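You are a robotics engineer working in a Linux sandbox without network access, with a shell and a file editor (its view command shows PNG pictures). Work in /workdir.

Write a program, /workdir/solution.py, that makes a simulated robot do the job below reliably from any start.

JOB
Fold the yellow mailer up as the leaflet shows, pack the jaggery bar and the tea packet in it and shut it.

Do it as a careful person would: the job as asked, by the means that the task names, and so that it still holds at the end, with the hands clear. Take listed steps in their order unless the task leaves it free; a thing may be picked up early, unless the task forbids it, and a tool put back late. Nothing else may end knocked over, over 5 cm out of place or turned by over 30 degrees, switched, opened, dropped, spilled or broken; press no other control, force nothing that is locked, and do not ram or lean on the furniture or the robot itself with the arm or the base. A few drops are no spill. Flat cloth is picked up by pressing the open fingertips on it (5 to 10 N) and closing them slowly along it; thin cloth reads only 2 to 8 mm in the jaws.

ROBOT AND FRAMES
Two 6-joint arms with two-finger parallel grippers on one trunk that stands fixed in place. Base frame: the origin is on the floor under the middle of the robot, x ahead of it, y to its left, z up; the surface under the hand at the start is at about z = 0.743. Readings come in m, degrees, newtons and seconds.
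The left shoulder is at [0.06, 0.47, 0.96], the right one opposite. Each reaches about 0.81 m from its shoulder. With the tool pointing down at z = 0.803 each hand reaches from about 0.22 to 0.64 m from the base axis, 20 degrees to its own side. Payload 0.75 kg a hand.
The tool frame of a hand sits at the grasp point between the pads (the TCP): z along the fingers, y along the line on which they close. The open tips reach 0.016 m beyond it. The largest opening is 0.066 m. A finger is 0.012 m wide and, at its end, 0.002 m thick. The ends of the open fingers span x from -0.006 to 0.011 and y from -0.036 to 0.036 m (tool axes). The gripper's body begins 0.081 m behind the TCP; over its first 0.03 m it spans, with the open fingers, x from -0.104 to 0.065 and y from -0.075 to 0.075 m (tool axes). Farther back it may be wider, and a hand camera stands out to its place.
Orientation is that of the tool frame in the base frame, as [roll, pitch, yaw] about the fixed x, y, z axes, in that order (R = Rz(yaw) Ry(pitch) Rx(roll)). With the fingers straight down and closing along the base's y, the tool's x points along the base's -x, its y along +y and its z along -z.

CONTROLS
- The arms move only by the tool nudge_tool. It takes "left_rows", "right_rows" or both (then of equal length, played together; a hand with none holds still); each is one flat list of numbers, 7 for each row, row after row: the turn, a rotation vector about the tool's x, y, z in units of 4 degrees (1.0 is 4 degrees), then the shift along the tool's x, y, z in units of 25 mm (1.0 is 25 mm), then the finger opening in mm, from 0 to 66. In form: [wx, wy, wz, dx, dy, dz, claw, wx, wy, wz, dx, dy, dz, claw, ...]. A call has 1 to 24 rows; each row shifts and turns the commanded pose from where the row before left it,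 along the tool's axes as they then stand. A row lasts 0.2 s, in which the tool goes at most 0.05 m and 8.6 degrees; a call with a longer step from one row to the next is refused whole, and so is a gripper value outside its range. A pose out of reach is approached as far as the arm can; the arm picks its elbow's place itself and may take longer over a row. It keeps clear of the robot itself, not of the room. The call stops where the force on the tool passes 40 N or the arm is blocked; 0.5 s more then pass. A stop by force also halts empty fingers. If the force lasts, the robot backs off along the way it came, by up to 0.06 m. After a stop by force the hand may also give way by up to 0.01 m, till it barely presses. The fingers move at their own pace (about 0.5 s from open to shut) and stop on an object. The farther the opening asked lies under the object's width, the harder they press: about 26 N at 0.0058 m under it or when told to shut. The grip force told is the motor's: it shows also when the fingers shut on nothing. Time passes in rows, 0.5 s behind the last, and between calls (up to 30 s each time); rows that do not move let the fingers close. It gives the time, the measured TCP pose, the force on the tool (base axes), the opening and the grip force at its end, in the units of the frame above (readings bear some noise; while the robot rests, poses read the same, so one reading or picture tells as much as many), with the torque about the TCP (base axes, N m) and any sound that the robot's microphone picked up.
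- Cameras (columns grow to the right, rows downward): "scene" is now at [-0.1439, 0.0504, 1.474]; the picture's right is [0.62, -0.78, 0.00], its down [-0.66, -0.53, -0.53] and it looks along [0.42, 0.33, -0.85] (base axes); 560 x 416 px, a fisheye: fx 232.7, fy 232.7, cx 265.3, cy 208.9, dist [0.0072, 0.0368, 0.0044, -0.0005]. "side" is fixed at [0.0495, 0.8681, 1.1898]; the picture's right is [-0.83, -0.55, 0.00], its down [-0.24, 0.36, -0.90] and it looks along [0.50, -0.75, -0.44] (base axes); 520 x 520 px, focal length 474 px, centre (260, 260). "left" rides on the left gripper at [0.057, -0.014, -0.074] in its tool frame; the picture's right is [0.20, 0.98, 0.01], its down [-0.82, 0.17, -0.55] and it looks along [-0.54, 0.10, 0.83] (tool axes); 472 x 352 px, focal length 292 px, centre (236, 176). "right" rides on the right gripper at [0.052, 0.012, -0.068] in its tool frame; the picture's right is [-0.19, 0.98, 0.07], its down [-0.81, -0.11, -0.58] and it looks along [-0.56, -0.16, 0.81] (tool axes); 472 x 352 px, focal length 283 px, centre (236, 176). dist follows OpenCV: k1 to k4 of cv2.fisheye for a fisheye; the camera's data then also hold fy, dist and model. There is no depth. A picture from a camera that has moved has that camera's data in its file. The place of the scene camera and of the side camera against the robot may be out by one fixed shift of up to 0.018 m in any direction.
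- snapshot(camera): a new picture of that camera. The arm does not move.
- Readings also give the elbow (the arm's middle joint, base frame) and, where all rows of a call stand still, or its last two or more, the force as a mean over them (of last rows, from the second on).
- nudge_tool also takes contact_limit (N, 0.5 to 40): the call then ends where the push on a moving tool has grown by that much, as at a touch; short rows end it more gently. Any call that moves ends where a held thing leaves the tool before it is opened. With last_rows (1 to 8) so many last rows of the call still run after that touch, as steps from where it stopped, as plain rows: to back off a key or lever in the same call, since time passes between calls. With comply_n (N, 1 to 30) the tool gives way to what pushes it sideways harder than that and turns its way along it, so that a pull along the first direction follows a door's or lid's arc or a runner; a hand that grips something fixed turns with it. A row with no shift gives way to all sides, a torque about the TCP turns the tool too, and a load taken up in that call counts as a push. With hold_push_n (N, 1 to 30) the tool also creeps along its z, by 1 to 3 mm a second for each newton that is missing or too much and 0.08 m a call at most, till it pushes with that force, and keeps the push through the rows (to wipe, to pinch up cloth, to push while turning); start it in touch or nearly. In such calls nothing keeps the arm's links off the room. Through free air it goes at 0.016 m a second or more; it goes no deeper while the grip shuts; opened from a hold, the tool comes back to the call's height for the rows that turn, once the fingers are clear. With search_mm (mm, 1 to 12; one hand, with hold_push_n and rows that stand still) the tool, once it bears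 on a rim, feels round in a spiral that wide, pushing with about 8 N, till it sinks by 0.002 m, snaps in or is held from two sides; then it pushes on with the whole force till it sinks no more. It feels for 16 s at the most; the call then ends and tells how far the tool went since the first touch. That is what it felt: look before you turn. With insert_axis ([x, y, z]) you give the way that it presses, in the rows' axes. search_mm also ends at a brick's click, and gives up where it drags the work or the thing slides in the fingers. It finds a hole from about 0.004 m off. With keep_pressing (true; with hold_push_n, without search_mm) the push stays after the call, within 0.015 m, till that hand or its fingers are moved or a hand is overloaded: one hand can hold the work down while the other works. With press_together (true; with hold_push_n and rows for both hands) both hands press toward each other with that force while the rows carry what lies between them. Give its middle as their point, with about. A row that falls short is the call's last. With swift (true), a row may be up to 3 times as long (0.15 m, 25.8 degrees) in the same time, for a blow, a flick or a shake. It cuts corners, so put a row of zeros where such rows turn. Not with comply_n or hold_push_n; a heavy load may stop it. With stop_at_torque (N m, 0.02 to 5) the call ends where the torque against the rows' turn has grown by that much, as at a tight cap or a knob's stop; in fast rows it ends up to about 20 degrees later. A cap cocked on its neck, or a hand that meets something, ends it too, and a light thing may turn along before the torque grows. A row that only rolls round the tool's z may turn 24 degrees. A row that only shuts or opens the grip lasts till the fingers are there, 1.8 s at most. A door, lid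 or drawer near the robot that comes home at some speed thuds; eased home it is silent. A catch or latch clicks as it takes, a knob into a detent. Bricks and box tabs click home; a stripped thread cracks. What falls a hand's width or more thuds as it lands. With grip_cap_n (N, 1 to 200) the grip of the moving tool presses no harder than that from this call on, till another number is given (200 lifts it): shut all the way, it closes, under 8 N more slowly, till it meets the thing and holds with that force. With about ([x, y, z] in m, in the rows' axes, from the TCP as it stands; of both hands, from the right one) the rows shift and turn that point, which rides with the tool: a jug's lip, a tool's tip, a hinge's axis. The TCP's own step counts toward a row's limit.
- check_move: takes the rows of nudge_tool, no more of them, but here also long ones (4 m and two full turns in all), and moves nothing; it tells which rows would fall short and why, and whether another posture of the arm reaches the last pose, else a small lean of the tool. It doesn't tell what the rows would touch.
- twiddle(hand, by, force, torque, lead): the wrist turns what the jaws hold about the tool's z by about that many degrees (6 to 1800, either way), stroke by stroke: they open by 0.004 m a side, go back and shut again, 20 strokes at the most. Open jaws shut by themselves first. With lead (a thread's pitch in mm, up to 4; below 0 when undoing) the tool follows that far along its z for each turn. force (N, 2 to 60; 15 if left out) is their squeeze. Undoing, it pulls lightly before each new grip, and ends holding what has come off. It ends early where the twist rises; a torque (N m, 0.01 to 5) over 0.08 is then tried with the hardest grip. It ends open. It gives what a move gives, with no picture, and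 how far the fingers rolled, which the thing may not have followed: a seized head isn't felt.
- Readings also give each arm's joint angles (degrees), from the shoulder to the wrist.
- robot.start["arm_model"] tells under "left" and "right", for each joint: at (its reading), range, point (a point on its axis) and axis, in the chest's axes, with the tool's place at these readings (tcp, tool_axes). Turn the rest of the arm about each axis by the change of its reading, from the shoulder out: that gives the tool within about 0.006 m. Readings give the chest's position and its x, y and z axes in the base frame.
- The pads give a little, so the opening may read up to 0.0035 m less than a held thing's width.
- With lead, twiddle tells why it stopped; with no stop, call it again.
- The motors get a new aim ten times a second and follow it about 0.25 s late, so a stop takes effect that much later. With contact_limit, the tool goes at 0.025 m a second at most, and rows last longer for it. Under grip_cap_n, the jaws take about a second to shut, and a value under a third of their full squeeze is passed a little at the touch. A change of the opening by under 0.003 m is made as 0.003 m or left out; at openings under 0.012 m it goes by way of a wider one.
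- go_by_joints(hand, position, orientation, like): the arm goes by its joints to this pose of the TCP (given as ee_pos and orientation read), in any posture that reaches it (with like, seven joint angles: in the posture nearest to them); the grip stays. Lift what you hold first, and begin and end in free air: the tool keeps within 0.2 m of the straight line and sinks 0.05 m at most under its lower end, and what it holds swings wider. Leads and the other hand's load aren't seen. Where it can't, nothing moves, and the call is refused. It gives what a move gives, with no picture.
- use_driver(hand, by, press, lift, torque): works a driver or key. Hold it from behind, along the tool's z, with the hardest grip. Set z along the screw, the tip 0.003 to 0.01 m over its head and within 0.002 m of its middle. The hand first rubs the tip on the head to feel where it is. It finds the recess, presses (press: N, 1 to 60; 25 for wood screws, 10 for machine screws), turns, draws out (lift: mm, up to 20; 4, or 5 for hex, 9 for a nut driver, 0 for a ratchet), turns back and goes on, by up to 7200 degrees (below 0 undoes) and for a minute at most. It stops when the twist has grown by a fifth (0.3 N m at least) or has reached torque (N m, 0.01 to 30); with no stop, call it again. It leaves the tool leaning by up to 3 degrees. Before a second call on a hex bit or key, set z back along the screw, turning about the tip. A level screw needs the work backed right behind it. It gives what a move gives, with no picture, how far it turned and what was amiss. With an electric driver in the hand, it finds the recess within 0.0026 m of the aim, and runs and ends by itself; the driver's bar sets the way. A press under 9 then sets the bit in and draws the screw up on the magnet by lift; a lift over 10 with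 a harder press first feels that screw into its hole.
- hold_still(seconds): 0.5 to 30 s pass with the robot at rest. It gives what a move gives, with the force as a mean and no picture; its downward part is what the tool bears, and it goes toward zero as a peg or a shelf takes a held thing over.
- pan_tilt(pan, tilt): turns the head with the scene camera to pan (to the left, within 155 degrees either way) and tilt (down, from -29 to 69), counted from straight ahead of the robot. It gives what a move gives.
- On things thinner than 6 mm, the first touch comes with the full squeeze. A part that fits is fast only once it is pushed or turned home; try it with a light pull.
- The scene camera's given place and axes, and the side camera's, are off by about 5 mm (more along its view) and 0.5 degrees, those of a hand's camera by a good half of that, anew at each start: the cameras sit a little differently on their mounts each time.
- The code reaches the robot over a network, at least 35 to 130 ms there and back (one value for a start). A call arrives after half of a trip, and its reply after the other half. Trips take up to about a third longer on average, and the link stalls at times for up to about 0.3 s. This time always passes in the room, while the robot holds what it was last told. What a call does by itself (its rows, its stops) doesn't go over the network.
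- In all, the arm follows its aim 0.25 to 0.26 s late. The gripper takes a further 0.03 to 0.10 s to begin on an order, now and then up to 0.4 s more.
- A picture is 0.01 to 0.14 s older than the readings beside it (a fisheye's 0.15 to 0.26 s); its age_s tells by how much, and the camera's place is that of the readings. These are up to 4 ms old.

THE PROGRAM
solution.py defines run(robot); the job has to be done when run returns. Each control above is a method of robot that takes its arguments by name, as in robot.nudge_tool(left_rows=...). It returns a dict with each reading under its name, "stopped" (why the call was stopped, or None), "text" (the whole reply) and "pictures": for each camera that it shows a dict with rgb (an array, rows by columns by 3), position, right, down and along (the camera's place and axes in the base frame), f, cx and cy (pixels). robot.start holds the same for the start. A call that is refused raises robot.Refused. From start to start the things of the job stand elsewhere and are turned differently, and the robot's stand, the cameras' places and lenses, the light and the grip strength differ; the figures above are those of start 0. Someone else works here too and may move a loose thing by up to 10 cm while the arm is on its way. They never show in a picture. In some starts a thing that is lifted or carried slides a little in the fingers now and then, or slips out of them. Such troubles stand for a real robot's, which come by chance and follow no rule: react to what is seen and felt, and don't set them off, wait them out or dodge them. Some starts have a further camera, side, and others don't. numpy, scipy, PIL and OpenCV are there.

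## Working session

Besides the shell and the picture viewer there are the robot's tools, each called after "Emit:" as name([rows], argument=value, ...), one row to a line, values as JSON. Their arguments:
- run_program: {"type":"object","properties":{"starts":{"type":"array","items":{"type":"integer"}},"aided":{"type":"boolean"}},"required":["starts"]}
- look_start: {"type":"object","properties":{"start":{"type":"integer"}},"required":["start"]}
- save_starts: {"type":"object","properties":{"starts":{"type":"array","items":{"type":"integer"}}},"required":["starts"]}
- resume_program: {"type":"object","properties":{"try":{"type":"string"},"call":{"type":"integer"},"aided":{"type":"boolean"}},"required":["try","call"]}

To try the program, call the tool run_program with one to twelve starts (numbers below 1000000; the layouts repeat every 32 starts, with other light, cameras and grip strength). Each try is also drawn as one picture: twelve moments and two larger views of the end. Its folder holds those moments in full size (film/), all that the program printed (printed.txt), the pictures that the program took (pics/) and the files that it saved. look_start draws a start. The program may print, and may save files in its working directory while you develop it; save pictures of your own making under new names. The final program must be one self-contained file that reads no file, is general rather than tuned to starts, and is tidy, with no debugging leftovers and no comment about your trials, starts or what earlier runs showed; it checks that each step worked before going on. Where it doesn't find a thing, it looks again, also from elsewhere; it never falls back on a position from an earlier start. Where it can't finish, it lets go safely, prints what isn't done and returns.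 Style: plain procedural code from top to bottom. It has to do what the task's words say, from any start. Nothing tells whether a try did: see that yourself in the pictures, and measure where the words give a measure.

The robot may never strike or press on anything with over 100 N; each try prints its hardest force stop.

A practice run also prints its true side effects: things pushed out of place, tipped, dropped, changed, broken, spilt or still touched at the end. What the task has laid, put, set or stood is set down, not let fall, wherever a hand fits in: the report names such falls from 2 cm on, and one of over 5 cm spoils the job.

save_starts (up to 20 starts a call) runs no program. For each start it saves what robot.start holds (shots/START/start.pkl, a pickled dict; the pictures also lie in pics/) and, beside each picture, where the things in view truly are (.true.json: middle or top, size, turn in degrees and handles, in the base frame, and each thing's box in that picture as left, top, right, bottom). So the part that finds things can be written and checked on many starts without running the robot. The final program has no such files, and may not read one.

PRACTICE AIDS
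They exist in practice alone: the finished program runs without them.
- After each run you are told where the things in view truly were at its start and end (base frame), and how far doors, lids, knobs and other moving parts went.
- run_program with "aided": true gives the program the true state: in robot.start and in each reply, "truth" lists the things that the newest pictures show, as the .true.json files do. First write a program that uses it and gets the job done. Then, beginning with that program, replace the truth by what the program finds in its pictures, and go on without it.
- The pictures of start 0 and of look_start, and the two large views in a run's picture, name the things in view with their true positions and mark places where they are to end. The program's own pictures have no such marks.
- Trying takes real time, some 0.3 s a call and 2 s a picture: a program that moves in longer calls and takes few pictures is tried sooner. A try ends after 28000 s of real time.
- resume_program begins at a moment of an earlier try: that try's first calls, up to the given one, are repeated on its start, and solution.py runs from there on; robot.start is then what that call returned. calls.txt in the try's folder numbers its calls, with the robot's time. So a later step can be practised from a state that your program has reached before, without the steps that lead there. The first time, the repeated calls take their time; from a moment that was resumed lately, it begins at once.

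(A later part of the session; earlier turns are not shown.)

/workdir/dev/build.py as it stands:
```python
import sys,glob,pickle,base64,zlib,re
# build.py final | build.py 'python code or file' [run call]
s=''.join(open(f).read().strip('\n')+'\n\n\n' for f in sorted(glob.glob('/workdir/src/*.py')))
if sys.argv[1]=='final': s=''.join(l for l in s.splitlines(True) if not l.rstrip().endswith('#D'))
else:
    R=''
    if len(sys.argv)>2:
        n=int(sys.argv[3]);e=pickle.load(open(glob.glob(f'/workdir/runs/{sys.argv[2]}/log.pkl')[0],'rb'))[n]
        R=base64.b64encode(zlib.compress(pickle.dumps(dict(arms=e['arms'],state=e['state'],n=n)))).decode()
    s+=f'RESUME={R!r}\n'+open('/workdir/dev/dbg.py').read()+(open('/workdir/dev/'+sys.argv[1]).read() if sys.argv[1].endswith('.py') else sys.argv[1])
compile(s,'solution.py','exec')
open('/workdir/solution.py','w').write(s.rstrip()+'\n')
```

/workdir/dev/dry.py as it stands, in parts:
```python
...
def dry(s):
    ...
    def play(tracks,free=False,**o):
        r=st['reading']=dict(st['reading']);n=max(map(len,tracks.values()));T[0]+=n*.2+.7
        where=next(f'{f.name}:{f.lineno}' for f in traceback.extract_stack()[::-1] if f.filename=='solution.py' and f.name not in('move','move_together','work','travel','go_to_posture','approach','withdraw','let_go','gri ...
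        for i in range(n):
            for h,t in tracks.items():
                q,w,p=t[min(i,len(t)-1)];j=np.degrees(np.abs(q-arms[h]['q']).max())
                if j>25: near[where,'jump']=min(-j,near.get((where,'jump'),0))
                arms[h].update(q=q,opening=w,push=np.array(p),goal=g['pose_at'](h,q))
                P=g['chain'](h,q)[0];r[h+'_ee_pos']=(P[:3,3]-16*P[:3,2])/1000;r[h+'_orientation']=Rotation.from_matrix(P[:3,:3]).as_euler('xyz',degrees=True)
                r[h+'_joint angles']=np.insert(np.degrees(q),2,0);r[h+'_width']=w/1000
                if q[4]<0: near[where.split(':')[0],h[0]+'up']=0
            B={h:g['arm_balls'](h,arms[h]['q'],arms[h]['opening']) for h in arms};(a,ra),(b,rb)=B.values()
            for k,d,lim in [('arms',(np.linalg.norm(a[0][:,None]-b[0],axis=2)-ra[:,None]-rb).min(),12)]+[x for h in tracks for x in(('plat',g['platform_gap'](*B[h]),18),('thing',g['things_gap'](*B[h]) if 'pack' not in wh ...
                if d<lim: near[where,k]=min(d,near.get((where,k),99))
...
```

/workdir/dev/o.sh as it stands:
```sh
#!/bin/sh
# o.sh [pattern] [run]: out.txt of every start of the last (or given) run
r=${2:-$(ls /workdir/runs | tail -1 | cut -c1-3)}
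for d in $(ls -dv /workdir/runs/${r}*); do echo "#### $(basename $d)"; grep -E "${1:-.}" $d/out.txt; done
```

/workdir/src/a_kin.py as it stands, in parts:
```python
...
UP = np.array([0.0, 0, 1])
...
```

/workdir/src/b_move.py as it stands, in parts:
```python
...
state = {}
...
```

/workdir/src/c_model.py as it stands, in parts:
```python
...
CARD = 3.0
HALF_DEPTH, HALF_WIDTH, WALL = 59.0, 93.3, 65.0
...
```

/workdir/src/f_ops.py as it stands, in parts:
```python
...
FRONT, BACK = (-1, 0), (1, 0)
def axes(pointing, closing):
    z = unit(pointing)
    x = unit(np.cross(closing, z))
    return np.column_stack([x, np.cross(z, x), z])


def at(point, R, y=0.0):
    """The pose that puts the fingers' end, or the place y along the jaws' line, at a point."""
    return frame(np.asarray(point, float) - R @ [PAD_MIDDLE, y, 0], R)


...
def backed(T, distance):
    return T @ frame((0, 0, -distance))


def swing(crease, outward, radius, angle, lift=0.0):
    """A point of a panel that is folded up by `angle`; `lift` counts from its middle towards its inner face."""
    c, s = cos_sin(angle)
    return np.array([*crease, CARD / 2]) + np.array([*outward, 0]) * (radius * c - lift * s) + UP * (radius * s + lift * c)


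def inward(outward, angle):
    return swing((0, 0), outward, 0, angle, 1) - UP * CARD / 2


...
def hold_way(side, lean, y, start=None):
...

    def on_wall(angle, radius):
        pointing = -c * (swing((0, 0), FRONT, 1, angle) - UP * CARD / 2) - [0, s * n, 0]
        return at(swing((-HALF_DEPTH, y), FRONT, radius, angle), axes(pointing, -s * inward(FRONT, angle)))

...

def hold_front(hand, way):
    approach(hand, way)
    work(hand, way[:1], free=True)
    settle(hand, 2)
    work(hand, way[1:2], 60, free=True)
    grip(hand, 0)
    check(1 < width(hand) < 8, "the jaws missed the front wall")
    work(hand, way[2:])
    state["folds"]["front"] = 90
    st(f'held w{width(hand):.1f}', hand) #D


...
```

```bash
cd /workdir; for r in 043 044; do echo "#### $r"; awk '/^def (exp|main|body|test|job)/,0' runs/${r}_start1/solution.py | tail -50 | cut -c1-260; cat runs/${r}_start1/out.txt | head -40 | cut -c1-200; done
```

```text
#### 043
def main():
    state['folds']={'back':85};state['obstacles']=[]
    drag(flat_frame(465,170,0),(-20,0,3),attitude(-60,12,0));see();st('dragged')
    pry('left',(-59,0),(-1,0),56,20,1,cap=14,press=22);see();st('pried')
    lift_front();see(F=60)
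    carry('left',flat_frame(415,160,0));let_go('left');travel('left',[at((-40,200,100),attitude(-90,40,90))],66)
    see(F=55);st('front')
    hold_front('right',-38,48);see(F=90);st('held','right')
    fold_ear('left','left','front');see(Lfe=95);st('fe')
    fold_ear('left','left','back');see(Lbe=95);st('be')
    if state['folds']['left back ear']<70: return
    roll_side('left','left');see();st('rolled');snap('side')
drag [75. 11.  0.] 0.0
drag [7.8 4.4 0. ] 1.5637444853606586
drag [-4.  0.  0.] 1.1399975718015039
82 dragged M[0. 0.] 0.0 t0 | B=84 lid=1 Lbe=-15 Rfe=1 Rbe=-17 Lw=11
90 nudged l[-82.7   3.9   3.8] f[-3  2  2] M[5.  0.5] -0.5 t0 | B=84 lid=1 Lbe=-15 Rfe=1 Rbe=-17
93 pry w60.9 l[-84.3   4.4   0.5] f[ 1 -3 19] M[5.  0.7] -0.5 t0 | B=84 lid=1 Lbe=-15 Rfe=1 Rbe=-17
94 pried w59.4 l[-81.9   4.1  12.4] f[-12   8  24] M[5.  0.7] -0.5 t0 | F=24 B=84 lid=1 Lbe=-15 Rfe=1 Rbe=-17
97 pried M[0. 0.] 0.0 t0 | F=6 B=84 lid=1 Rfe=1 Lw=11
110 lifted l[-85.  -44.6  48.2] f[-4  3 -5] M[ 0.6 -0.4] -0.1 t0 | F=50 B=84 lid=1 Lbe=-14 Rfe=1 Rbe=-17 Lw=11
112 pinched w2.1 l[-82.9 -47.1  27.4] f[-2  0  1] M[ 1.8 -0.8] -0.8 t0 | F=48 B=84 lid=1 Lbe=-14 Rfe=1 Rbe=-17
114 rolled l[-51.9 -47.7  36.2] f[-6  4  3] M[ 2.6 -1.4] -1.3 t0 | F=103 B=84 lid=1 Lbe=-14 Rfe=1 Rbe=-17 Lw=11
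121 front M[0. 0.] 0.0 t0 | lid=1 Lbe=-14 Rfe=1 Rbe=-17 Lw=11
128 held r[-74.6 -40.4  33.1] f[0 1 1] M[0. 0.] -0.0 t0 | F=64 B=82 Lbe=-14 Rfe=1 Rbe=-17 Lw=11
131 ear 100 l[-58.6  88.1  40.8] f[-4  1  2] M[ 3.2 -2.6] -0.8 t0 | F=64 B=82 Lfe=1 Lbe=-14 Rfe=1 Rbe=-17 Lw=11
132 ear 140 l[-69.1  67.7  39.9] f[-6  3  2] M[10.1 -8.7] -3.5 t0 | F=64 B=82 Lfe=1 Lbe=-14 Rfe=1 Rbe=-17 Lw=11
134 ear shut w9.0 l[-80.8  67.1  42.2] f[1 1 5] M[ 14.8 -15.4] -7.1 t0 | F=65 B=82 Lfe=1 Lbe=-14 Rfe=1 Rbe=-17
136 fe M[0. 0.] -0.0 t0 | F=64 B=82 Lbe=-14 Rfe=1 Rbe=-17 Lw=11
140 ear 100 l[48.4 80.2 24.8] f[-3  0  1] M[ 0.9 -1.3] -1.0 t0 | F=63 B=83 Lbe=-15 Rfe=1 Rbe=-17 Lw=11
141 ear 140 l[52.1 59.4 46.1] f[-3  1  1] M[ 0.3 -0.8] -0.5 t0 | F=63 B=83 Lbe=-12 Rfe=1 Rbe=-17 Lw=11
143 ear shut w2.1 l[59.8 57.  46.6] f[ 2 -1  0] M[-0.7  0.7] 0.4 t0 | F=63 B=88 Lbe=-9 Rfe=1 Rbe=-17 Lw=11
145 be M[0. 0.] -0.0 t0 | F=63 B=88 Lfe=1 Lbe=-11 Rfe=1 Lw=11
#### 044
def main():
    see(F=60,Lbe=-15)
    carry('left',flat_frame(415,160,18));let_go('left');travel('left',[at((-40,200,100),attitude(-90,40,90))],66)
    see(F=58);st('front')
    hold_front('right',-38,44);see(F=90);st('held','right')
    carry('right',flat_frame(400,165,0));see();st('carried')
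    fold_ear('left','left','front');see(Lfe=95);st('fe')
    fold_ear('left','left','back');see(Lbe=95);st('be')
    if state['folds']['left back ear']<70: return
    roll_side('left','left');see();st('rolled');snap('side')
121 front M[0. 0.] 0.0 t0 | lid=1 Lbe=-14 Rfe=1 Rbe=-17 Lw=11
127 held r[-60.5 -40.7  38.5] f[-6 -3  3] M[0. 0.] 0.0 t1 | F=88 B=82 Ro=1 Rfe=1 Rbe=-17 Lw=11
129 carried M[0. 0.] -0.0 t2 | F=87 B=82 Ro=1 Rfe=1 Rbe=-17
132 ear 100 l[-55.9  87.8  41.3] f[-2  2  2] M[ 1.8 -1.6] -0.8 t2 | F=86 B=82 Ro=1 Lfe=104 Lbe=-14 Rfe=1 Rbe=-17 Lw=11
133 ear 140 l[-51.   63.7  40.5] f[-3  2  2] M[ 0.  -0.2] -0.0 t2 | F=86 B=82 Ro=1 Lfe=141 Lbe=-14 Rfe=1 Rbe=-17 Lw=11
135 ear shut w6.3 l[-58.4  61.8  42.2] f[ 2 -1  2] M[ 0.6 -0.8] -0.6 t2 | F=86 B=82 Lfe=172 Lbe=-14 Rfe=1 Rbe=-17 Lw=11
137 fe M[0. 0.] -0.0 t2 | F=86 B=82 Lfe=92 Lbe=-14 Rfe=1 Rbe=-17 Lw=11
141 ear 100 l[52.3 76.5 24.6] f[-2  2  2] M[-2.  1.] 0.7 t2 | F=87 B=84 Lfe=92 Lbe=110 Rfe=1 Rbe=-17 Lw=11
142 ear 140 l[53.2 59.3 44.7] f[-3  1  1] M[-1.2  0.2] 0.2 t2 | F=86 B=80 Lfe=92 Lbe=136 Rfe=1 Rbe=-17 Lw=11
144 ear shut w6.6 l[58.6 57.6 46.6] f[ 0  0 -2] M[-0.2 -0. ] 0.2 t2 | F=86 B=89 Lfe=92 Lbe=172 Rfe=1 Rbe=-17 Lw=11
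146 be M[0. 0.] 0.0 t2 | F=86 B=84 Lfe=92 Lbe=91 Rfe=1 Rbe=-17 Lw=11
149 under l[ 10.9 226.6   5. ] f[ 4  6 -4] M[-4.9 -6.7] 0.1 t10 | F=80 B=83 Lo=1 Lfe=92 Lbe=91 Rfe=1 Rbe=-17
150 lowered l[ 11.8 226.5   5.4] f[ 4 10 -2] r[-59.4 -40.6  36.5] f[ -6 -15   7] M[-3.1 -6. ] 0.6 t0 | F=90 B=83 Lo=2 Lt=2 Li=2 Lfe=92 Lbe=91 Rfe=1 Rbe=-17
152 roll 3 w0 l[  5.1 186.1  79.3] f[ 4  2 -3] M[-2.  -3.6] 0.2 t0 | F=89 B=83 Lo=33 Lt=10 Li=9 Lfe=92 Lbe=91 Rfe=1 Rbe=-17 Lw=11
154 roll 6 w0 l[  1.4  91.3 122.1] f[-1  1 -2] M[-2.  -3.4] 0.1 t0 | F=89 B=83 Lo=87 Lt=8 Li=7 Lfe=92 Lbe=91 Rfe=1 Lw=11
156 roll 8 w35 l[ 0.7 72.7 97.2] f[-4  3  2] M[-2.  -3.6] 0.1 t0 | F=89 B=83 Lo=90 Lt=38 Li=14 Lfe=92 Lbe=91 Rfe=1 Lw=11
158 roll 10 w66 l[ 0.7 79.5 69.2] f[-3  3  2] M[-2.  -3.6] 0.1 t0 | F=89 B=83 Lo=86 Lt=85 Li=13 Lfe=92 Lbe=91 Rfe=1 Lw=11
160 roll 12 w60 l[ 1.1 83.4 46.1] f[ 1 -2  3] M[-2.  -3.4] 0.1 t0 | F=89 B=84 Lo=87 Lt=83 Li=46 Lfe=92 Lbe=89 Rfe=1 Lw=11
162 roll 14 w36 l[ 2.5 87.  28.5] f[ 1 -3  3] M[-2.2 -2.4] 0.4 t0 | F=88 B=84 Lo=89 Lt=91 Li=68 Lfe=90 Lbe=90 Rfe=1 Lw=11
164 roll 16 w19 l[ 4.4 85.4 25.4] f[-6 -3 18] M[-1.8 -2.4] -0.1 t0 | F=88 B=84 Lo=89 Lt=83 Li=84 Lfe=89 Lbe=89 Rfe=1 Lw=11
165 pinched w8.4 l[ 4.4 90.2 24.6] f[ 0 -1  9] M[-1. -3.] -0.4 t0 | F=88 B=84 Lo=90 Lt=71 Li=109 Lfe=90 Lbe=90 Rfe=1 Lw=11
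167 rolled M[0. 0.] 0.0 t0 | F=89 B=84 Lo=50 Li=58 Rfe=1 Rbe=-17 Lw=11
```

```bash
cd /workdir; python3 - <<'E'
s=open('src/f_ops.py').read()
old=s[s.index("    def on_wall(angle, radius):"):s.index("def hold_front")]
new='''    def on_wall(angle):
        steep = max(angle, 78)
        pointing = -c * (swing((0, 0), FRONT, 1, steep) - UP * CARD / 2) - [0, s * n, 0]
        return at(swing((-HALF_DEPTH, y), FRONT, 36, angle), axes(pointing, -s * inward(FRONT, steep)))

    start = start or state["folds"]["front"]
    opening = np.interp(start, (55, 90), (56, 34))
    return ([(backed(on_wall(start), 54), opening), (on_wall(start), opening)]
            + [(on_wall(a), 0) for a in np.linspace(start, 91, 4)])


'''
s=s.replace(old,new)
open('src/f_ops.py','w').write(s)
E
cd dev; export OMP_NUM_THREADS=1 OPENBLAS_NUM_THREADS=1; time timeout 550 python3 dry.py 0 1 2 3
```

```text
0: |1 [340 185] 0/8 tight 2 |2 [465 245] -21/-2 |3 [385 195] -14/8 |4 [385 130] 175/6 |5 [380 150] -5/12 |6 [360 65] 97/-7 !! Trouble("a pose is out of the right arm's reach")pack_goods:1625 pack:1590 travel:517 t568 cpu17
    raise_front_wall:1446 jump -45; raise_front_wall:1447 jump -44; fold_flap lup 0; leave_flap lup 0; roll_side lup 0; survey lup 0; fold_lid_flaps lup 0
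1: |1 [370 170] 0/9 |2 [465 170] 0/8 |3 [400 165] 0/10 |4 [385 55] 175/8 |5 [380 150] -5/12 |6 [360 50] 90/8 |7 [360 50] 90/8 t630 cpu2
    fold_flap lup 0; leave_flap lup 0; roll_side lup 0; survey lup 0; fold_lid_flaps lup 0
2: |1 [370 170] 0/9 |2 [465 170] 0/8 |3 [400 165] 0/10 |4 [385 55] 175/8 |5 [380 150] -5/12 |6 [360 50] 90/8 |7 [360 50] 90/8 t633 cpu2
    fold_flap lup 0; leave_flap lup 0; roll_side lup 0; survey lup 0; fold_lid_flaps lup 0
3: |1 [370 170] 0/9 |2 [465 170] 0/8 |3 [400 165] 0/10 |4 [385 55] 175/8 |5 [380 150] -5/12 |6 [360 50] 90/8 |7 [360 50] 90/8 t625 cpu2
    fold_flap lup 0; leave_flap lup 0; roll_side lup 0; survey lup 0; fold_lid_flaps lup 0
real	0m18.101s
user	0m25.631s
sys	0m0.253s
```

```bash
cd /workdir/dev; sed -i "s/if q\[4\]<0: near\[where.split(':')\[0\],h\[0\]+'up'\]=0/if q[4]<0 and where.split(':')[0] not in ('fold_flap','leave_flap','roll_side','survey','fold_lid_flaps'): near[where.split(':')[0],h[0]+'up']=0/" dry.py; export OMP_NUM_THREADS=1 OPENBLAS_NUM_THREADS=1; time timeout 570 python3 dry.py $(seq 4 31) | sed -e 's/\[370 170\] 0\/9//; s/\[465 170\] 0\/8//; s/\[400 165\] 0\/10//; s/\[385 55\] 175\/8//; s/\[380 150\] -5\/12//; s/\[360 50\] 90\/8//g'
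```

```text
4: |1  |2  |3  |4  |5  |6  |7  t623 cpu3
5: |1  |2  |3  |4  |5  |6  |7  t629 cpu2
6: |1  |2  |3  |4  |5  |6  |7  t624 cpu2
7: |1 [370 170] 7/8 tight 3 |2  |3  |4  |5  |6  |7  t621 cpu3
8: |1 [325 245] 7/4 |2 [465 230] -21/-6 |3 [370 225] -14/10 |4 [385 130] 175/6 |5  |6 [330 65] 111/6 |7 [330 65] 111/6 t639 cpu22
    raise_front_wall:1446 jump -39; raise_front_wall:1447 jump -39; shut_lid lup 0
9: |1 [310 200] 0/6 |2 [465 230] -21/2 |3 [370 210] -14/13 |4 [385 115] 175/7 |5  |6 [360 50] 111/4 |7 [360 50] 111/4 t636 cpu22
    raise_front_wall:1446 jump -39; raise_front_wall:1447 jump -39; shut_lid lup 0
10: |1 [430 140] 21/4 tight -1 |2 [465 185] -14/8 |3 [400 210] 0/10 |4 [415 70] -178/8 |5  |6  |7  t637 cpu6
11: |1  |2  |3  |4  |5  |6  |7  t630 cpu2
12: |1  |2  |3  |4  |5  |6  |7  t622 cpu2
13: |1  |2  |3  |4  |5  |6  |7  t633 cpu2
14: |1 [385 170] 7/12 |2  |3  |4  |5  |6  |7  t624 cpu2
15: |1  |2  |3  |4  |5  |6 [375 35] 90/10 tight 3 !! Trouble("a pose is out of the left arm's reach")pack_goods:1622 turn_for_packing:1618 bring_to:1178 t520 cpu2
16: |1  |2  |3  |4  |5  |6  |7  t633 cpu3
17: |1  |2  |3  |4  |5  |6  |7  t629 cpu2
18: |1 [370 200] 7/10 |2  |3  |4  |5  |6  |7  t619 cpu3
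19: |1 [370 200] 7/10 |2  |3  |4  |5  |6  |7  t626 cpu3
20: |1  |2  |3  |4  |5  |6  |7  t634 cpu2
21: |1 [325 170] 0/10 |2 [465 185] -7/9 |3 [400 180] -7/9 |4  |5  |6  |7  t629 cpu3
22: |1  |2  |3  |4  |5  |6  |7  t627 cpu2
23: |1 [355 170] 0/9 |2  |3 [400 180] 0/11 |4  |5  |6  |7  t624 cpu2
24: |1  tight -30 !! Trouble("a pose is out of the right arm's reach")raise_back_wall:1390 slide_to:1079 travel:517 t10 cpu0
25: |1 [355 170] 0/9 |2  |3 [400 180] 0/11 |4  |5  |6  |7  t625 cpu3
26: |1  |2  |3  |4  |5  |6  |7  t627 cpu2
27: |1  |2  |3  |4  |5  |6  |7  t627 cpu2
28: |1  tight 7 |2 [465 200] -14/8 |3 [385 180] 0/9 |4  |5  |6 [360 50] 55/9 !! Trouble("a pose is out of the right arm's reach")pack_goods:1625 pack:1590 travel:517 t558 cpu3
29: |1  |2  |3  |4  |5  |6  |7  t632 cpu3
30: |1 [325 155] 0/9 tight 6 |2 [465 185] -7/9 |3 [400 180] 0/11 |4  |5  |6  |7  t632 cpu3
31: |1 [370 170] 14/12 tight -8 |2  |3  |4  |5  |6  |7  t631 cpu3
    slide_to:1082 plat 17; slide_to:1083 plat 14
real	0m59.541s
user	1m55.214s
sys	0m0.674s
```

```bash
cd /workdir; python3 dev/build.py 'MAXFAIL=1'
```

```text
(no output)
```

Emit:
run_program(starts=[2,5,9], aided=true)

```text
start 2: the program ran to its end; ended at 359 s after 201 calls; force stops 1, the hardest at 40 N; side effects: none; picture: runs/056_start2/film.png
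truly, at the start (base frame, m): yellow mailer middle [0.277, 0.146, 0.734], turned -73.0 degrees; jaggery bar middle [0.36, -0.178, 0.746], turned -166.0 degrees; yellow mailer inside top [0.281, 0.147, 0.736], turned -73.0 degrees; tea packet middle [0.364, -0.289, 0.746], turned -1.0 degrees; parcel tray middle [0.366, -0.238, 0.739], turned -175.0 degrees; yellow mailer right inner wall middle [0.335, -0.042, 0.734], turned to 0.0 degrees (shut 90.0, open 0.0); yellow mailer back wall middle [0.365, 0.173, 0.734], turned to -0.0 degrees (shut 90.0, open 0.0); yellow mailer right back ear middle [0.398, 0.061, 0.734], turned to 0.0 degrees (shut 90.0, open 0.0); yellow mailer right outer wall middle [0.314, 0.026, 0.734], turned to -0.0 degrees (shut 90.0, open 0.0); yellow mailer right wall top middle [0.325, -0.009, 0.734], turned to 0.0 degrees (shut 90.0, open 0.0); yellow mailer front wall middle [0.19, 0.119, 0.734], turned to 0.0 degrees (shut 90.0, open 0.0); napkin middle [0.51, -0.44, 0.756], its own corners [[0.511, -0.422, 0.733], [0.497, -0.54, 0.741], [0.533, -0.557, 0.733], [0.588, -0.325, 0.733]], 30% lying open; yellow mailer lid middle [0.451, 0.199, 0.734], turned to -0.0 degrees (shut 90.0, open 0.0); yellow mailer right front ear middle [0.225, 0.009, 0.734], turned to -0.0 degrees (shut 90.0, open 0.0); yellow mailer right lid wing middle [0.483, 0.098, 0.734], turned to 0.0 degrees (shut 90.0, open 0.0); yellow mailer left back ear middle [0.33, 0.284, 0.734], turned to 0.0 degrees (shut 90.0, open 0.0)
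truly, at the end (base frame, m): yellow mailer middle [0.454, 0.16, 0.734], turned -86.0 degrees; jaggery bar middle [0.36, -0.178, 0.746], turned -166.0 degrees; yellow mailer inside top [0.458, 0.16, 0.736], turned -86.0 degrees; tea packet middle [0.364, -0.289, 0.746], turned -1.0 degrees; yellow mailer right inner wall middle [0.467, -0.037, 0.734], turned to 0.0 degrees (shut 90.0, open 0.0); yellow mailer right wall top middle [0.464, -0.002, 0.734], turned to 0.1 degrees (shut 90.0, open 0.0); yellow mailer right outer wall middle [0.462, 0.034, 0.734], turned to -0.1 degrees (shut 90.0, open 0.0); yellow mailer front wall middle [0.363, 0.154, 0.734], turned to 0.0 degrees (shut 90.0, open 0.0); yellow mailer right front ear middle [0.371, 0.038, 0.735], turned to 1.2 degrees (shut 90.0, open 0.0); yellow mailer right back ear middle [0.537, 0.051, 0.762], turned to -20.0 degrees (shut 90.0, open 0.0); yellow mailer right lid wing middle [0.552, 0.06, 0.853], turned to -0.5 degrees (shut 90.0, open 0.0); yellow mailer back wall middle [0.521, 0.164, 0.766], turned to 74.5 degrees (shut 90.0, open 0.0); yellow mailer left front ear middle [0.356, 0.27, 0.734], turned to 0.2 degrees (shut 90.0, open 0.0); yellow mailer lid middle [0.545, 0.166, 0.852], turned to 0.8 degrees (shut 90.0, open 0.0); parcel tray middle [0.366, -0.238, 0.739], turned -175.0 degrees; yellow mailer left outer wall middle [0.445, 0.286, 0.734], turned to 0.1 degrees (shut 90.0, open 0.0)
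truly, parts that move: yellow mailer right inner wall turns from 90 (shut) to 0 (open) degrees: 0 at the start, 0 to 0.7 on the way, 0 at the end; yellow mailer back wall turns from 90 (shut) to 0 (open) degrees: -0 at the start, -0 to 152.6 on the way, 74.5 at the end; yellow mailer right back ear turns from 90 (shut) to 0 (open) degrees: 0 at the start, -45.3 to 0 on the way, -20 at the end; yellow mailer right outer wall turns from 90 (shut) to 0 (open) degrees: -0 at the start, -0.6 to 2.6 on the way, -0.1 at the end; yellow mailer right wall top turns from 90 (shut) to 0 (open) degrees: 0 at the start, -0.6 to 0.8 on the way, 0.1 at the end; yellow mailer front wall turns from 90 (shut) to 0 (open) degrees: 0 at the start, 0 to 0 on the way, 0 at the end; yellow mailer lid turns from 90 (shut) to 0 (open) degrees: -0 at the start, -0 to 8 on the way, 0.8 at the end; yellow mailer right front ear turns from 90 (shut) to 0 (open) degrees: -0 at the start, -0 to 2 on the way, 1.2 at the end

start 5: the program ran to its end; ended at 286 s after 154 calls; force stops 0; side effects: tea mailer lid is still touched; tea mailer left dust is still touched; picture: runs/056_start5/film.png
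truly, at the start (base frame, m): yellow mailer middle [0.358, 0.086, 0.742], turned -58.0 degrees; jaggery bar middle [0.478, -0.24, 0.754], turned -112.0 degrees; yellow mailer inside top [0.361, 0.088, 0.743], turned -58.0 degrees; tea packet middle [0.568, -0.257, 0.755], turned -105.0 degrees; yellow mailer front wall middle [0.28, 0.038, 0.742], turned to 0.0 degrees (shut 90.0, open 0.0); yellow mailer left outer wall middle [0.291, 0.193, 0.742], turned to -0.0 degrees (shut 90.0, open 0.0); yellow mailer back wall middle [0.435, 0.135, 0.742], turned to -0.0 degrees (shut 90.0, open 0.0); yellow mailer left front ear middle [0.219, 0.137, 0.742], turned to -0.0 degrees (shut 90.0, open 0.0); yellow mailer left wall top middle [0.272, 0.223, 0.742], turned to 0.0 degrees (shut 90.0, open 0.0); yellow mailer left back ear middle [0.372, 0.232, 0.742], turned to 0.0 degrees (shut 90.0, open 0.0); yellow mailer left inner wall middle [0.253, 0.253, 0.742], turned to 0.0 degrees (shut 90.0, open 0.0); yellow mailer right outer wall middle [0.425, -0.021, 0.742], turned to -0.0 degrees (shut 90.0, open 0.0); yellow mailer right front ear middle [0.343, -0.06, 0.742], turned to -0.0 degrees (shut 90.0, open 0.0); yellow mailer right back ear middle [0.496, 0.036, 0.742], turned to 0.0 degrees (shut 90.0, open 0.0); yellow mailer lid middle [0.511, 0.183, 0.742], turned to -0.0 degrees (shut 90.0, open 0.0); yellow mailer right wall top middle [0.444, -0.051, 0.742], turned to 0.0 degrees (shut 90.0, open 0.0)
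truly, at the end (base frame, m): yellow mailer middle [0.338, 0.098, 0.742], turned -155.0 degrees; jaggery bar middle [0.478, -0.24, 0.754], turned -112.0 degrees; yellow mailer inside top [0.34, 0.095, 0.743], turned -155.0 degrees; tea packet middle [0.568, -0.257, 0.755], turned -105.0 degrees; yellow mailer left wall top middle [0.484, 0.168, 0.742], turned to 0.1 degrees (shut 90.0, open 0.0); yellow mailer left outer wall middle [0.452, 0.152, 0.742], turned to 0.0 degrees (shut 90.0, open 0.0); yellow mailer right back ear middle [0.263, -0.009, 0.774], turned to -24.2 degrees (shut 90.0, open 0.0); yellow mailer left inner wall middle [0.516, 0.183, 0.742], turned to 0.0 degrees (shut 90.0, open 0.0); yellow mailer left back ear middle [0.469, 0.09, 0.774], turned to -20.4 degrees (shut 90.0, open 0.0); yellow mailer left front ear middle [0.404, 0.23, 0.742], turned to 0.0 degrees (shut 90.0, open 0.0); yellow mailer left lid wing middle [0.449, 0.111, 0.863], turned to 6.5 degrees (shut 90.0, open 0.0); yellow mailer right lid wing middle [0.259, 0.018, 0.863], turned to -0.5 degrees (shut 90.0, open 0.0); yellow mailer right outer wall middle [0.224, 0.044, 0.742], turned to 0.0 degrees (shut 90.0, open 0.0); yellow mailer right wall top middle [0.192, 0.029, 0.742], turned to -0.2 degrees (shut 90.0, open 0.0); yellow mailer right inner wall middle [0.16, 0.014, 0.742], turned to 0.2 degrees (shut 90.0, open 0.0); yellow mailer back wall middle [0.361, 0.05, 0.774], turned to 98.6 degrees (shut 90.0, open 0.0)
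truly, parts that move: yellow mailer front wall turns from 90 (shut) to 0 (open) degrees: 0 at the start, 0 to 0 on the way, 0 at the end; yellow mailer left outer wall turns from 90 (shut) to 0 (open) degrees: -0 at the start, -0.2 to -0 on the way, 0 at the end; yellow mailer back wall turns from 90 (shut) to 0 (open) degrees: -0 at the start, -0 to 152.4 on the way, 98.6 at the end; yellow mailer left front ear turns from 90 (shut) to 0 (open) degrees: -0 at the start, -0 to -0 on the way, 0 at the end; yellow mailer left wall top turns from 90 (shut) to 0 (open) degrees: 0 at the start, 0 to 0.2 on the way, 0.1 at the end; yellow mailer left back ear turns from 90 (shut) to 0 (open) degrees: 0 at the start, -39.8 to 0.1 on the way, -20.4 at the end; yellow mailer left inner wall turns from 90 (shut) to 0 (open) degrees: 0 at the start, 0 to 0 on the way, 0 at the end; yellow mailer right outer wall turns from 90 (shut) to 0 (open) degrees: -0 at the start, -0 to 2.4 on the way, 0 at the end

start 9: the program ran to its end; ended at 239 s after 140 calls; force stops 1, the hardest at 47 N; side effects: tea mailer back is still touched; tea mailer right inner is still touched; picture: runs/056_start9/film.png
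truly, at the start (base frame, m): yellow mailer middle [0.402, 0.292, 0.739], turned -96.0 degrees; jaggery bar middle [0.497, -0.05, 0.752], turned 94.0 degrees; yellow mailer inside top [0.406, 0.292, 0.741], turned -96.0 degrees; tea packet middle [0.42, -0.095, 0.752], turned -93.0 degrees; yellow mailer left outer wall middle [0.416, 0.418, 0.739], turned to -0.0 degrees (shut 90.0, open 0.0); yellow mailer left back ear middle [0.504, 0.398, 0.739], turned to 0.0 degrees (shut 90.0, open 0.0); yellow mailer left wall top middle [0.42, 0.453, 0.739], turned to 0.0 degrees (shut 90.0, open 0.0); yellow mailer back wall middle [0.493, 0.283, 0.739], turned to -0.0 degrees (shut 90.0, open 0.0); yellow mailer left inner wall middle [0.423, 0.488, 0.739], turned to 0.0 degrees (shut 90.0, open 0.0); yellow mailer left front ear middle [0.325, 0.418, 0.739], turned to -0.0 degrees (shut 90.0, open 0.0); yellow mailer front wall middle [0.312, 0.302, 0.739], turned to 0.0 degrees (shut 90.0, open 0.0); yellow mailer left lid wing middle [0.595, 0.379, 0.739], turned to 0.0 degrees (shut 90.0, open 0.0); yellow mailer lid middle [0.583, 0.273, 0.739], turned to -0.0 degrees (shut 90.0, open 0.0); yellow mailer right outer wall middle [0.389, 0.167, 0.739], turned to -0.0 degrees (shut 90.0, open 0.0); yellow mailer right back ear middle [0.48, 0.167, 0.739], turned to 0.0 degrees (shut 90.0, open 0.0); yellow mailer right front ear middle [0.3, 0.187, 0.739], turned to -0.0 degrees (shut 90.0, open 0.0)
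truly, at the end (base frame, m): yellow mailer middle [0.318, 0.179, 0.739], turned -95.0 degrees; jaggery bar middle [0.497, -0.05, 0.752], turned 94.0 degrees; yellow mailer inside top [0.322, 0.179, 0.741], turned -95.0 degrees; tea packet middle [0.42, -0.095, 0.752], turned -93.0 degrees; yellow mailer right inner wall middle [0.301, -0.017, 0.739], turned to 0.4 degrees (shut 90.0, open 0.0); yellow mailer right wall top middle [0.304, 0.018, 0.739], turned to -0.4 degrees (shut 90.0, open 0.0); yellow mailer left back ear middle [0.367, 0.286, 0.769], turned to -39.6 degrees (shut 90.0, open 0.0); yellow mailer left outer wall middle [0.328, 0.305, 0.739], turned to 0.1 degrees (shut 90.0, open 0.0); yellow mailer right outer wall middle [0.307, 0.054, 0.739], turned to 0.0 degrees (shut 90.0, open 0.0); yellow mailer left lid wing middle [0.276, 0.289, 0.795], turned to 10.2 degrees (shut 90.0, open 0.0); yellow mailer back wall middle [0.348, 0.177, 0.755], turned to 150.0 degrees (shut 90.0, open 0.0); yellow mailer right back ear middle [0.349, 0.066, 0.77], turned to -40.7 degrees (shut 90.0, open 0.0); yellow mailer left wall top middle [0.331, 0.341, 0.739], turned to 0.1 degrees (shut 90.0, open 0.0); yellow mailer right lid wing middle [0.261, 0.078, 0.8], turned to -1.3 degrees (shut 90.0, open 0.0); yellow mailer lid middle [0.27, 0.183, 0.799], turned to 1.7 degrees (shut 90.0, open 0.0); yellow mailer right front ear middle [0.218, 0.071, 0.74], turned to 1.4 degrees (shut 90.0, open 0.0)
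truly, parts that move: yellow mailer left outer wall turns from 90 (shut) to 0 (open) degrees: -0 at the start, -0 to 0.1 on the way, 0.1 at the end; yellow mailer left back ear turns from 90 (shut) to 0 (open) degrees: 0 at the start, -39.6 to 0.1 on the way, -39.6 at the end; yellow mailer left wall top turns from 90 (shut) to 0 (open) degrees: 0 at the start, 0 to 0.1 on the way, 0.1 at the end; yellow mailer back wall turns from 90 (shut) to 0 (open) degrees: -0 at the start, -0 to 151.3 on the way, 150 at the end; yellow mailer left inner wall turns from 90 (shut) to 0 (open) degrees: 0 at the start, 0 to 0 on the way, -0 at the end; yellow mailer left front ear turns from 90 (shut) to 0 (open) degrees: -0 at the start, -0 to -0 on the way, 0 at the end; yellow mailer front wall turns from 90 (shut) to 0 (open) degrees: 0 at the start, 0 to 0 on the way, 0 at the end; yellow mailer left lid wing turns from 90 (shut) to 0 (open) degrees: 0 at the start, 0 to 27.7 on the way, 10.2 at the end
```

```bash
cd /workdir; dev/o.sh
```

```text
#### 056_start2
== 0 step 0 t 0
5 look 1.0 M[4 -8 0]
39 look 1.0 M[4 -8 0]
73 look 1.0 M[4 -8 0]
cal [0.8 0.9] [-2.6 2. 0.] [-4.8 0.4 -1. 3.] [-4.2 -3. 0.3 -2.2]
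== 75 step 1 t 133
place [370. 170.] 7 room 9
81 dragged l[57 57 4]f[4 -3 3] r[1 -199 5]f[5 0 4] M[69 1 -4]
slid [-25 -1] 6
88 dragged l[15 151 4]f[-7 1 9] r[1 -196 5]f[-6 -5 7] M[28 -6 -5]
slid [2 -4] 1
102 pried w63.2 [-0.7 -2.4 2.1] l[178 101 16]f[-10 6 19] M[0 -2 0] Lw=28
108 look 0.8 Lw=9
115 under l[196 117 24]f[-6 7 9] r[-12 -58 10]f[3 2 20]
116 forked l[56 89 133]f[5 0 -4] M[7 -4 -4] B=80 lid=8 Lw=15
119 look 0.8 back:35 B=32 Lw=12
121 look 0.8 lid=1
130 12 l[15 69 42]f[4 0 20] M[2 0 0] B=145 Lbe=-16 Rbe=-16
131 16 l[14 69 40]f[8 -2 20] M[2 0 0] B=147 Lbe=-21 Rbe=-21
132 20 l[13 69 39]f[8 -1 24] M[2 0 0] B=149 Lbe=-26 Rbe=-26
133 24 l[12 69 37]f[11 -2 26] M[2 0 0] B=150 Lbe=-32 Rbe=-32
134 28 l[11 69 36]f[12 -5 25] M[2 0 0] B=152 Lbe=-38 Rbe=-38
135 32 l[11 69 35]f[15 -6 35] M[2 0 0] Lbe=-41 Rbe=-44
136 pressed l[13 68 37]f[14 -4 36] r[-1 -178 10]f[-1 1 27]
139 look 0.7 back:93 B=92 Lbe=-21 Rbe=-24
== 140 step 2 t 260
place [465. 155.] 0 room 10
144 look 0.7 B=87
147 dragged l[76 143 47]f[-6 1 1] r[24 -201 6]f[-5 -1 6] M[65 -6 -2] B=71 Lbe=-15 Rbe=-18 Lw=4
149 look 0.6
slid [-24 2] 1
154 dragged l[72 139 47]f[-4 2 1] r[2 -201 6]f[-5 -3 6] M[14 0 3] B=73
156 look 0.6
slid [-13 1] 4
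161 dragged l[71 145 46]f[-5 1 1] r[7 -199 10]f[-3 -3 1] M[1 -4 -1] Rbe=-20
163 look 0.6
slid [-14 -3] 3
166 look 0.6
168 dragged l[69 139 46]f[-4 3 0] r[-1 -199 6]f[-3 -1 5] M[5 7 1]
170 look 0.6
slid [-11 2] 3
173 look 0.6
175 dragged l[70 146 47]f[-4 1 2] r[11 -202 11]f[-3 -2 1] M[-1 -5 0]
177 look 0.6
slid [-13 -4] 3
180 look 0.6
182 dragged l[67 140 46]f[-4 2 1] r[-2 -199 6]f[-7 -3 6] M[6 8 1] B=74
slid [-10 3] 3
196 pried w0.0 [40.7 -9.1 45.3] l[-8 -6 85]f[-5 5 0] M[2 0 0]
201 look 0.2
!! 201 the mailer is not seen raise_front_wall:1434 approach:1014 look:877
end 2 t 359
#### 056_start5
== 0 step 0 t 0
5 look 0.9 M[-12 9 0]
38 look 1.0 M[-12 9 0]
72 look 1.0 M[-12 10 0]
cal [0.7 1.] [-3.9 4.9 0.5] [-0. 0.3 -2.1 1.9] [-1.8 -0.8 1.1 1.6]
== 74 step 1 t 133
place [370. 155.] 0 room 9
80 dragged l[46 158 4]f[2 -4 0] r[-25 -178 4]f[-4 -4 6] M[30 49 -22]
slid [-7 -14] 9
87 dragged l[14 150 4]f[-5 -2 9] r[-12 -188 7]f[-1 -3 0] M[14 7 -8]
slid [5 -4] 2
98 pried w62.7 [-0.2 2.9 1.2] l[178 102 16]f[-11 6 20] Lw=28
104 look 0.9 Lw=8
112 under l[197 120 24]f[-5 8 10] r[-10 -60 10]f[2 3 21]
113 forked l[57 89 134]f[5 2 -4] M[6 -4 -4] B=80 lid=8 Lw=14
116 look 0.9 back:33 B=32 Lw=10
118 look 0.8 lid=1
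127 12 l[16 68 42]f[3 1 19] B=145 Lbe=-16 Rbe=-16
128 16 l[15 68 41]f[6 0 20] B=147 Lbe=-21 Rbe=-21
129 20 l[14 68 39]f[11 0 24] B=149 Lbe=-26 Rbe=-26
130 24 l[13 68 38]f[12 -3 24] Lbe=-31 Rbe=-31
131 28 l[12 68 36]f[12 -2 25] B=152 Lbe=-36 Rbe=-36
132 32 l[12 68 36]f[13 -1 34] Lbe=-40 Rbe=-43
133 pressed l[11 68 36]f[12 0 36] r[2 -178 9]f[-2 1 27] Rbe=-46
136 look 0.8 back:92 Lbe=-20 Rbe=-24
== 137 step 2 t 259
place [465. 170.] 0 room 9
141 look 0.7 M[3 1 -3] Lw=7 Rw=2
144 look 0.7 Lw=9
147 look 0.7 Rw=0
150 look 0.6 M[-2 -2 -1]
tight -11
153 look 0.4 B=102 Lw=7
tight -34
!! 154 a pose is out of the right arm's reach raise_front_wall:1432 slide_to:1079 travel:517 B=99
end 2 t 285
#### 056_start9
== 0 step 0 t 0
5 look 1.0 M[-7 -3 0]
41 look 1.0 M[-7 -3 0]
75 look 1.0 M[-7 -3 0]
cal [0.9 1.] [0.4 -1.9 -0.2] [7.8 -3.9 0.6 0.3] [1.8 -1.3 0. 0.7]
== 77 step 1 t 123
place [310. 185.] 0 room 7
84 dragged l[-11 135 3]f[2 2 1] r[-12 -216 4]f[4 6 5] M[-64 -103 4]
slid [16 14] -2
91 dragged l[-1 148 3]f[4 -1 -1] r[-1 -203 3]f[5 6 4] M[-12 -13 1]
slid [4 1] -1
106 pried w61.9 [-0.9 -1.5 0.6] l[179 102 15]f[-5 5 18] M[0 -2 0] Lw=28
112 look 0.8 Lw=8
119 under l[193 111 24]f[3 1 -2] r[-11 -59 9]f[-1 1 19] Lw=10
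120 forked l[60 87 134]f[5 1 -5] M[4 -4 -3] B=79 lid=8 Lw=12
123 look 0.8 back:33 B=31 Lw=10
131 look 0.9 lid=1
135 12 l[18 71 39]f[7 -3 18] B=145 Lbe=-16 Rbe=-16
136 16 l[17 71 38]f[7 -2 19] B=146 Lbe=-21 Rbe=-21
137 20 l[17 71 36]f[10 -5 24] B=148 Lbe=-25 Rbe=-25
138 24 l[16 71 35]f[10 -5 23] Lbe=-30 Rbe=-30
139 28 l[15 71 33]f[11 -6 29] B=151 Lbe=-35 Rbe=-35
!! 140 stopped in row 1 (left hand): the force on the tool passed its limit at 47 N (the readings are from after the raise_back_wall:1415 work:1026 move_together:313 Lbe=-40 Rbe=-41
end 1 t 239
```

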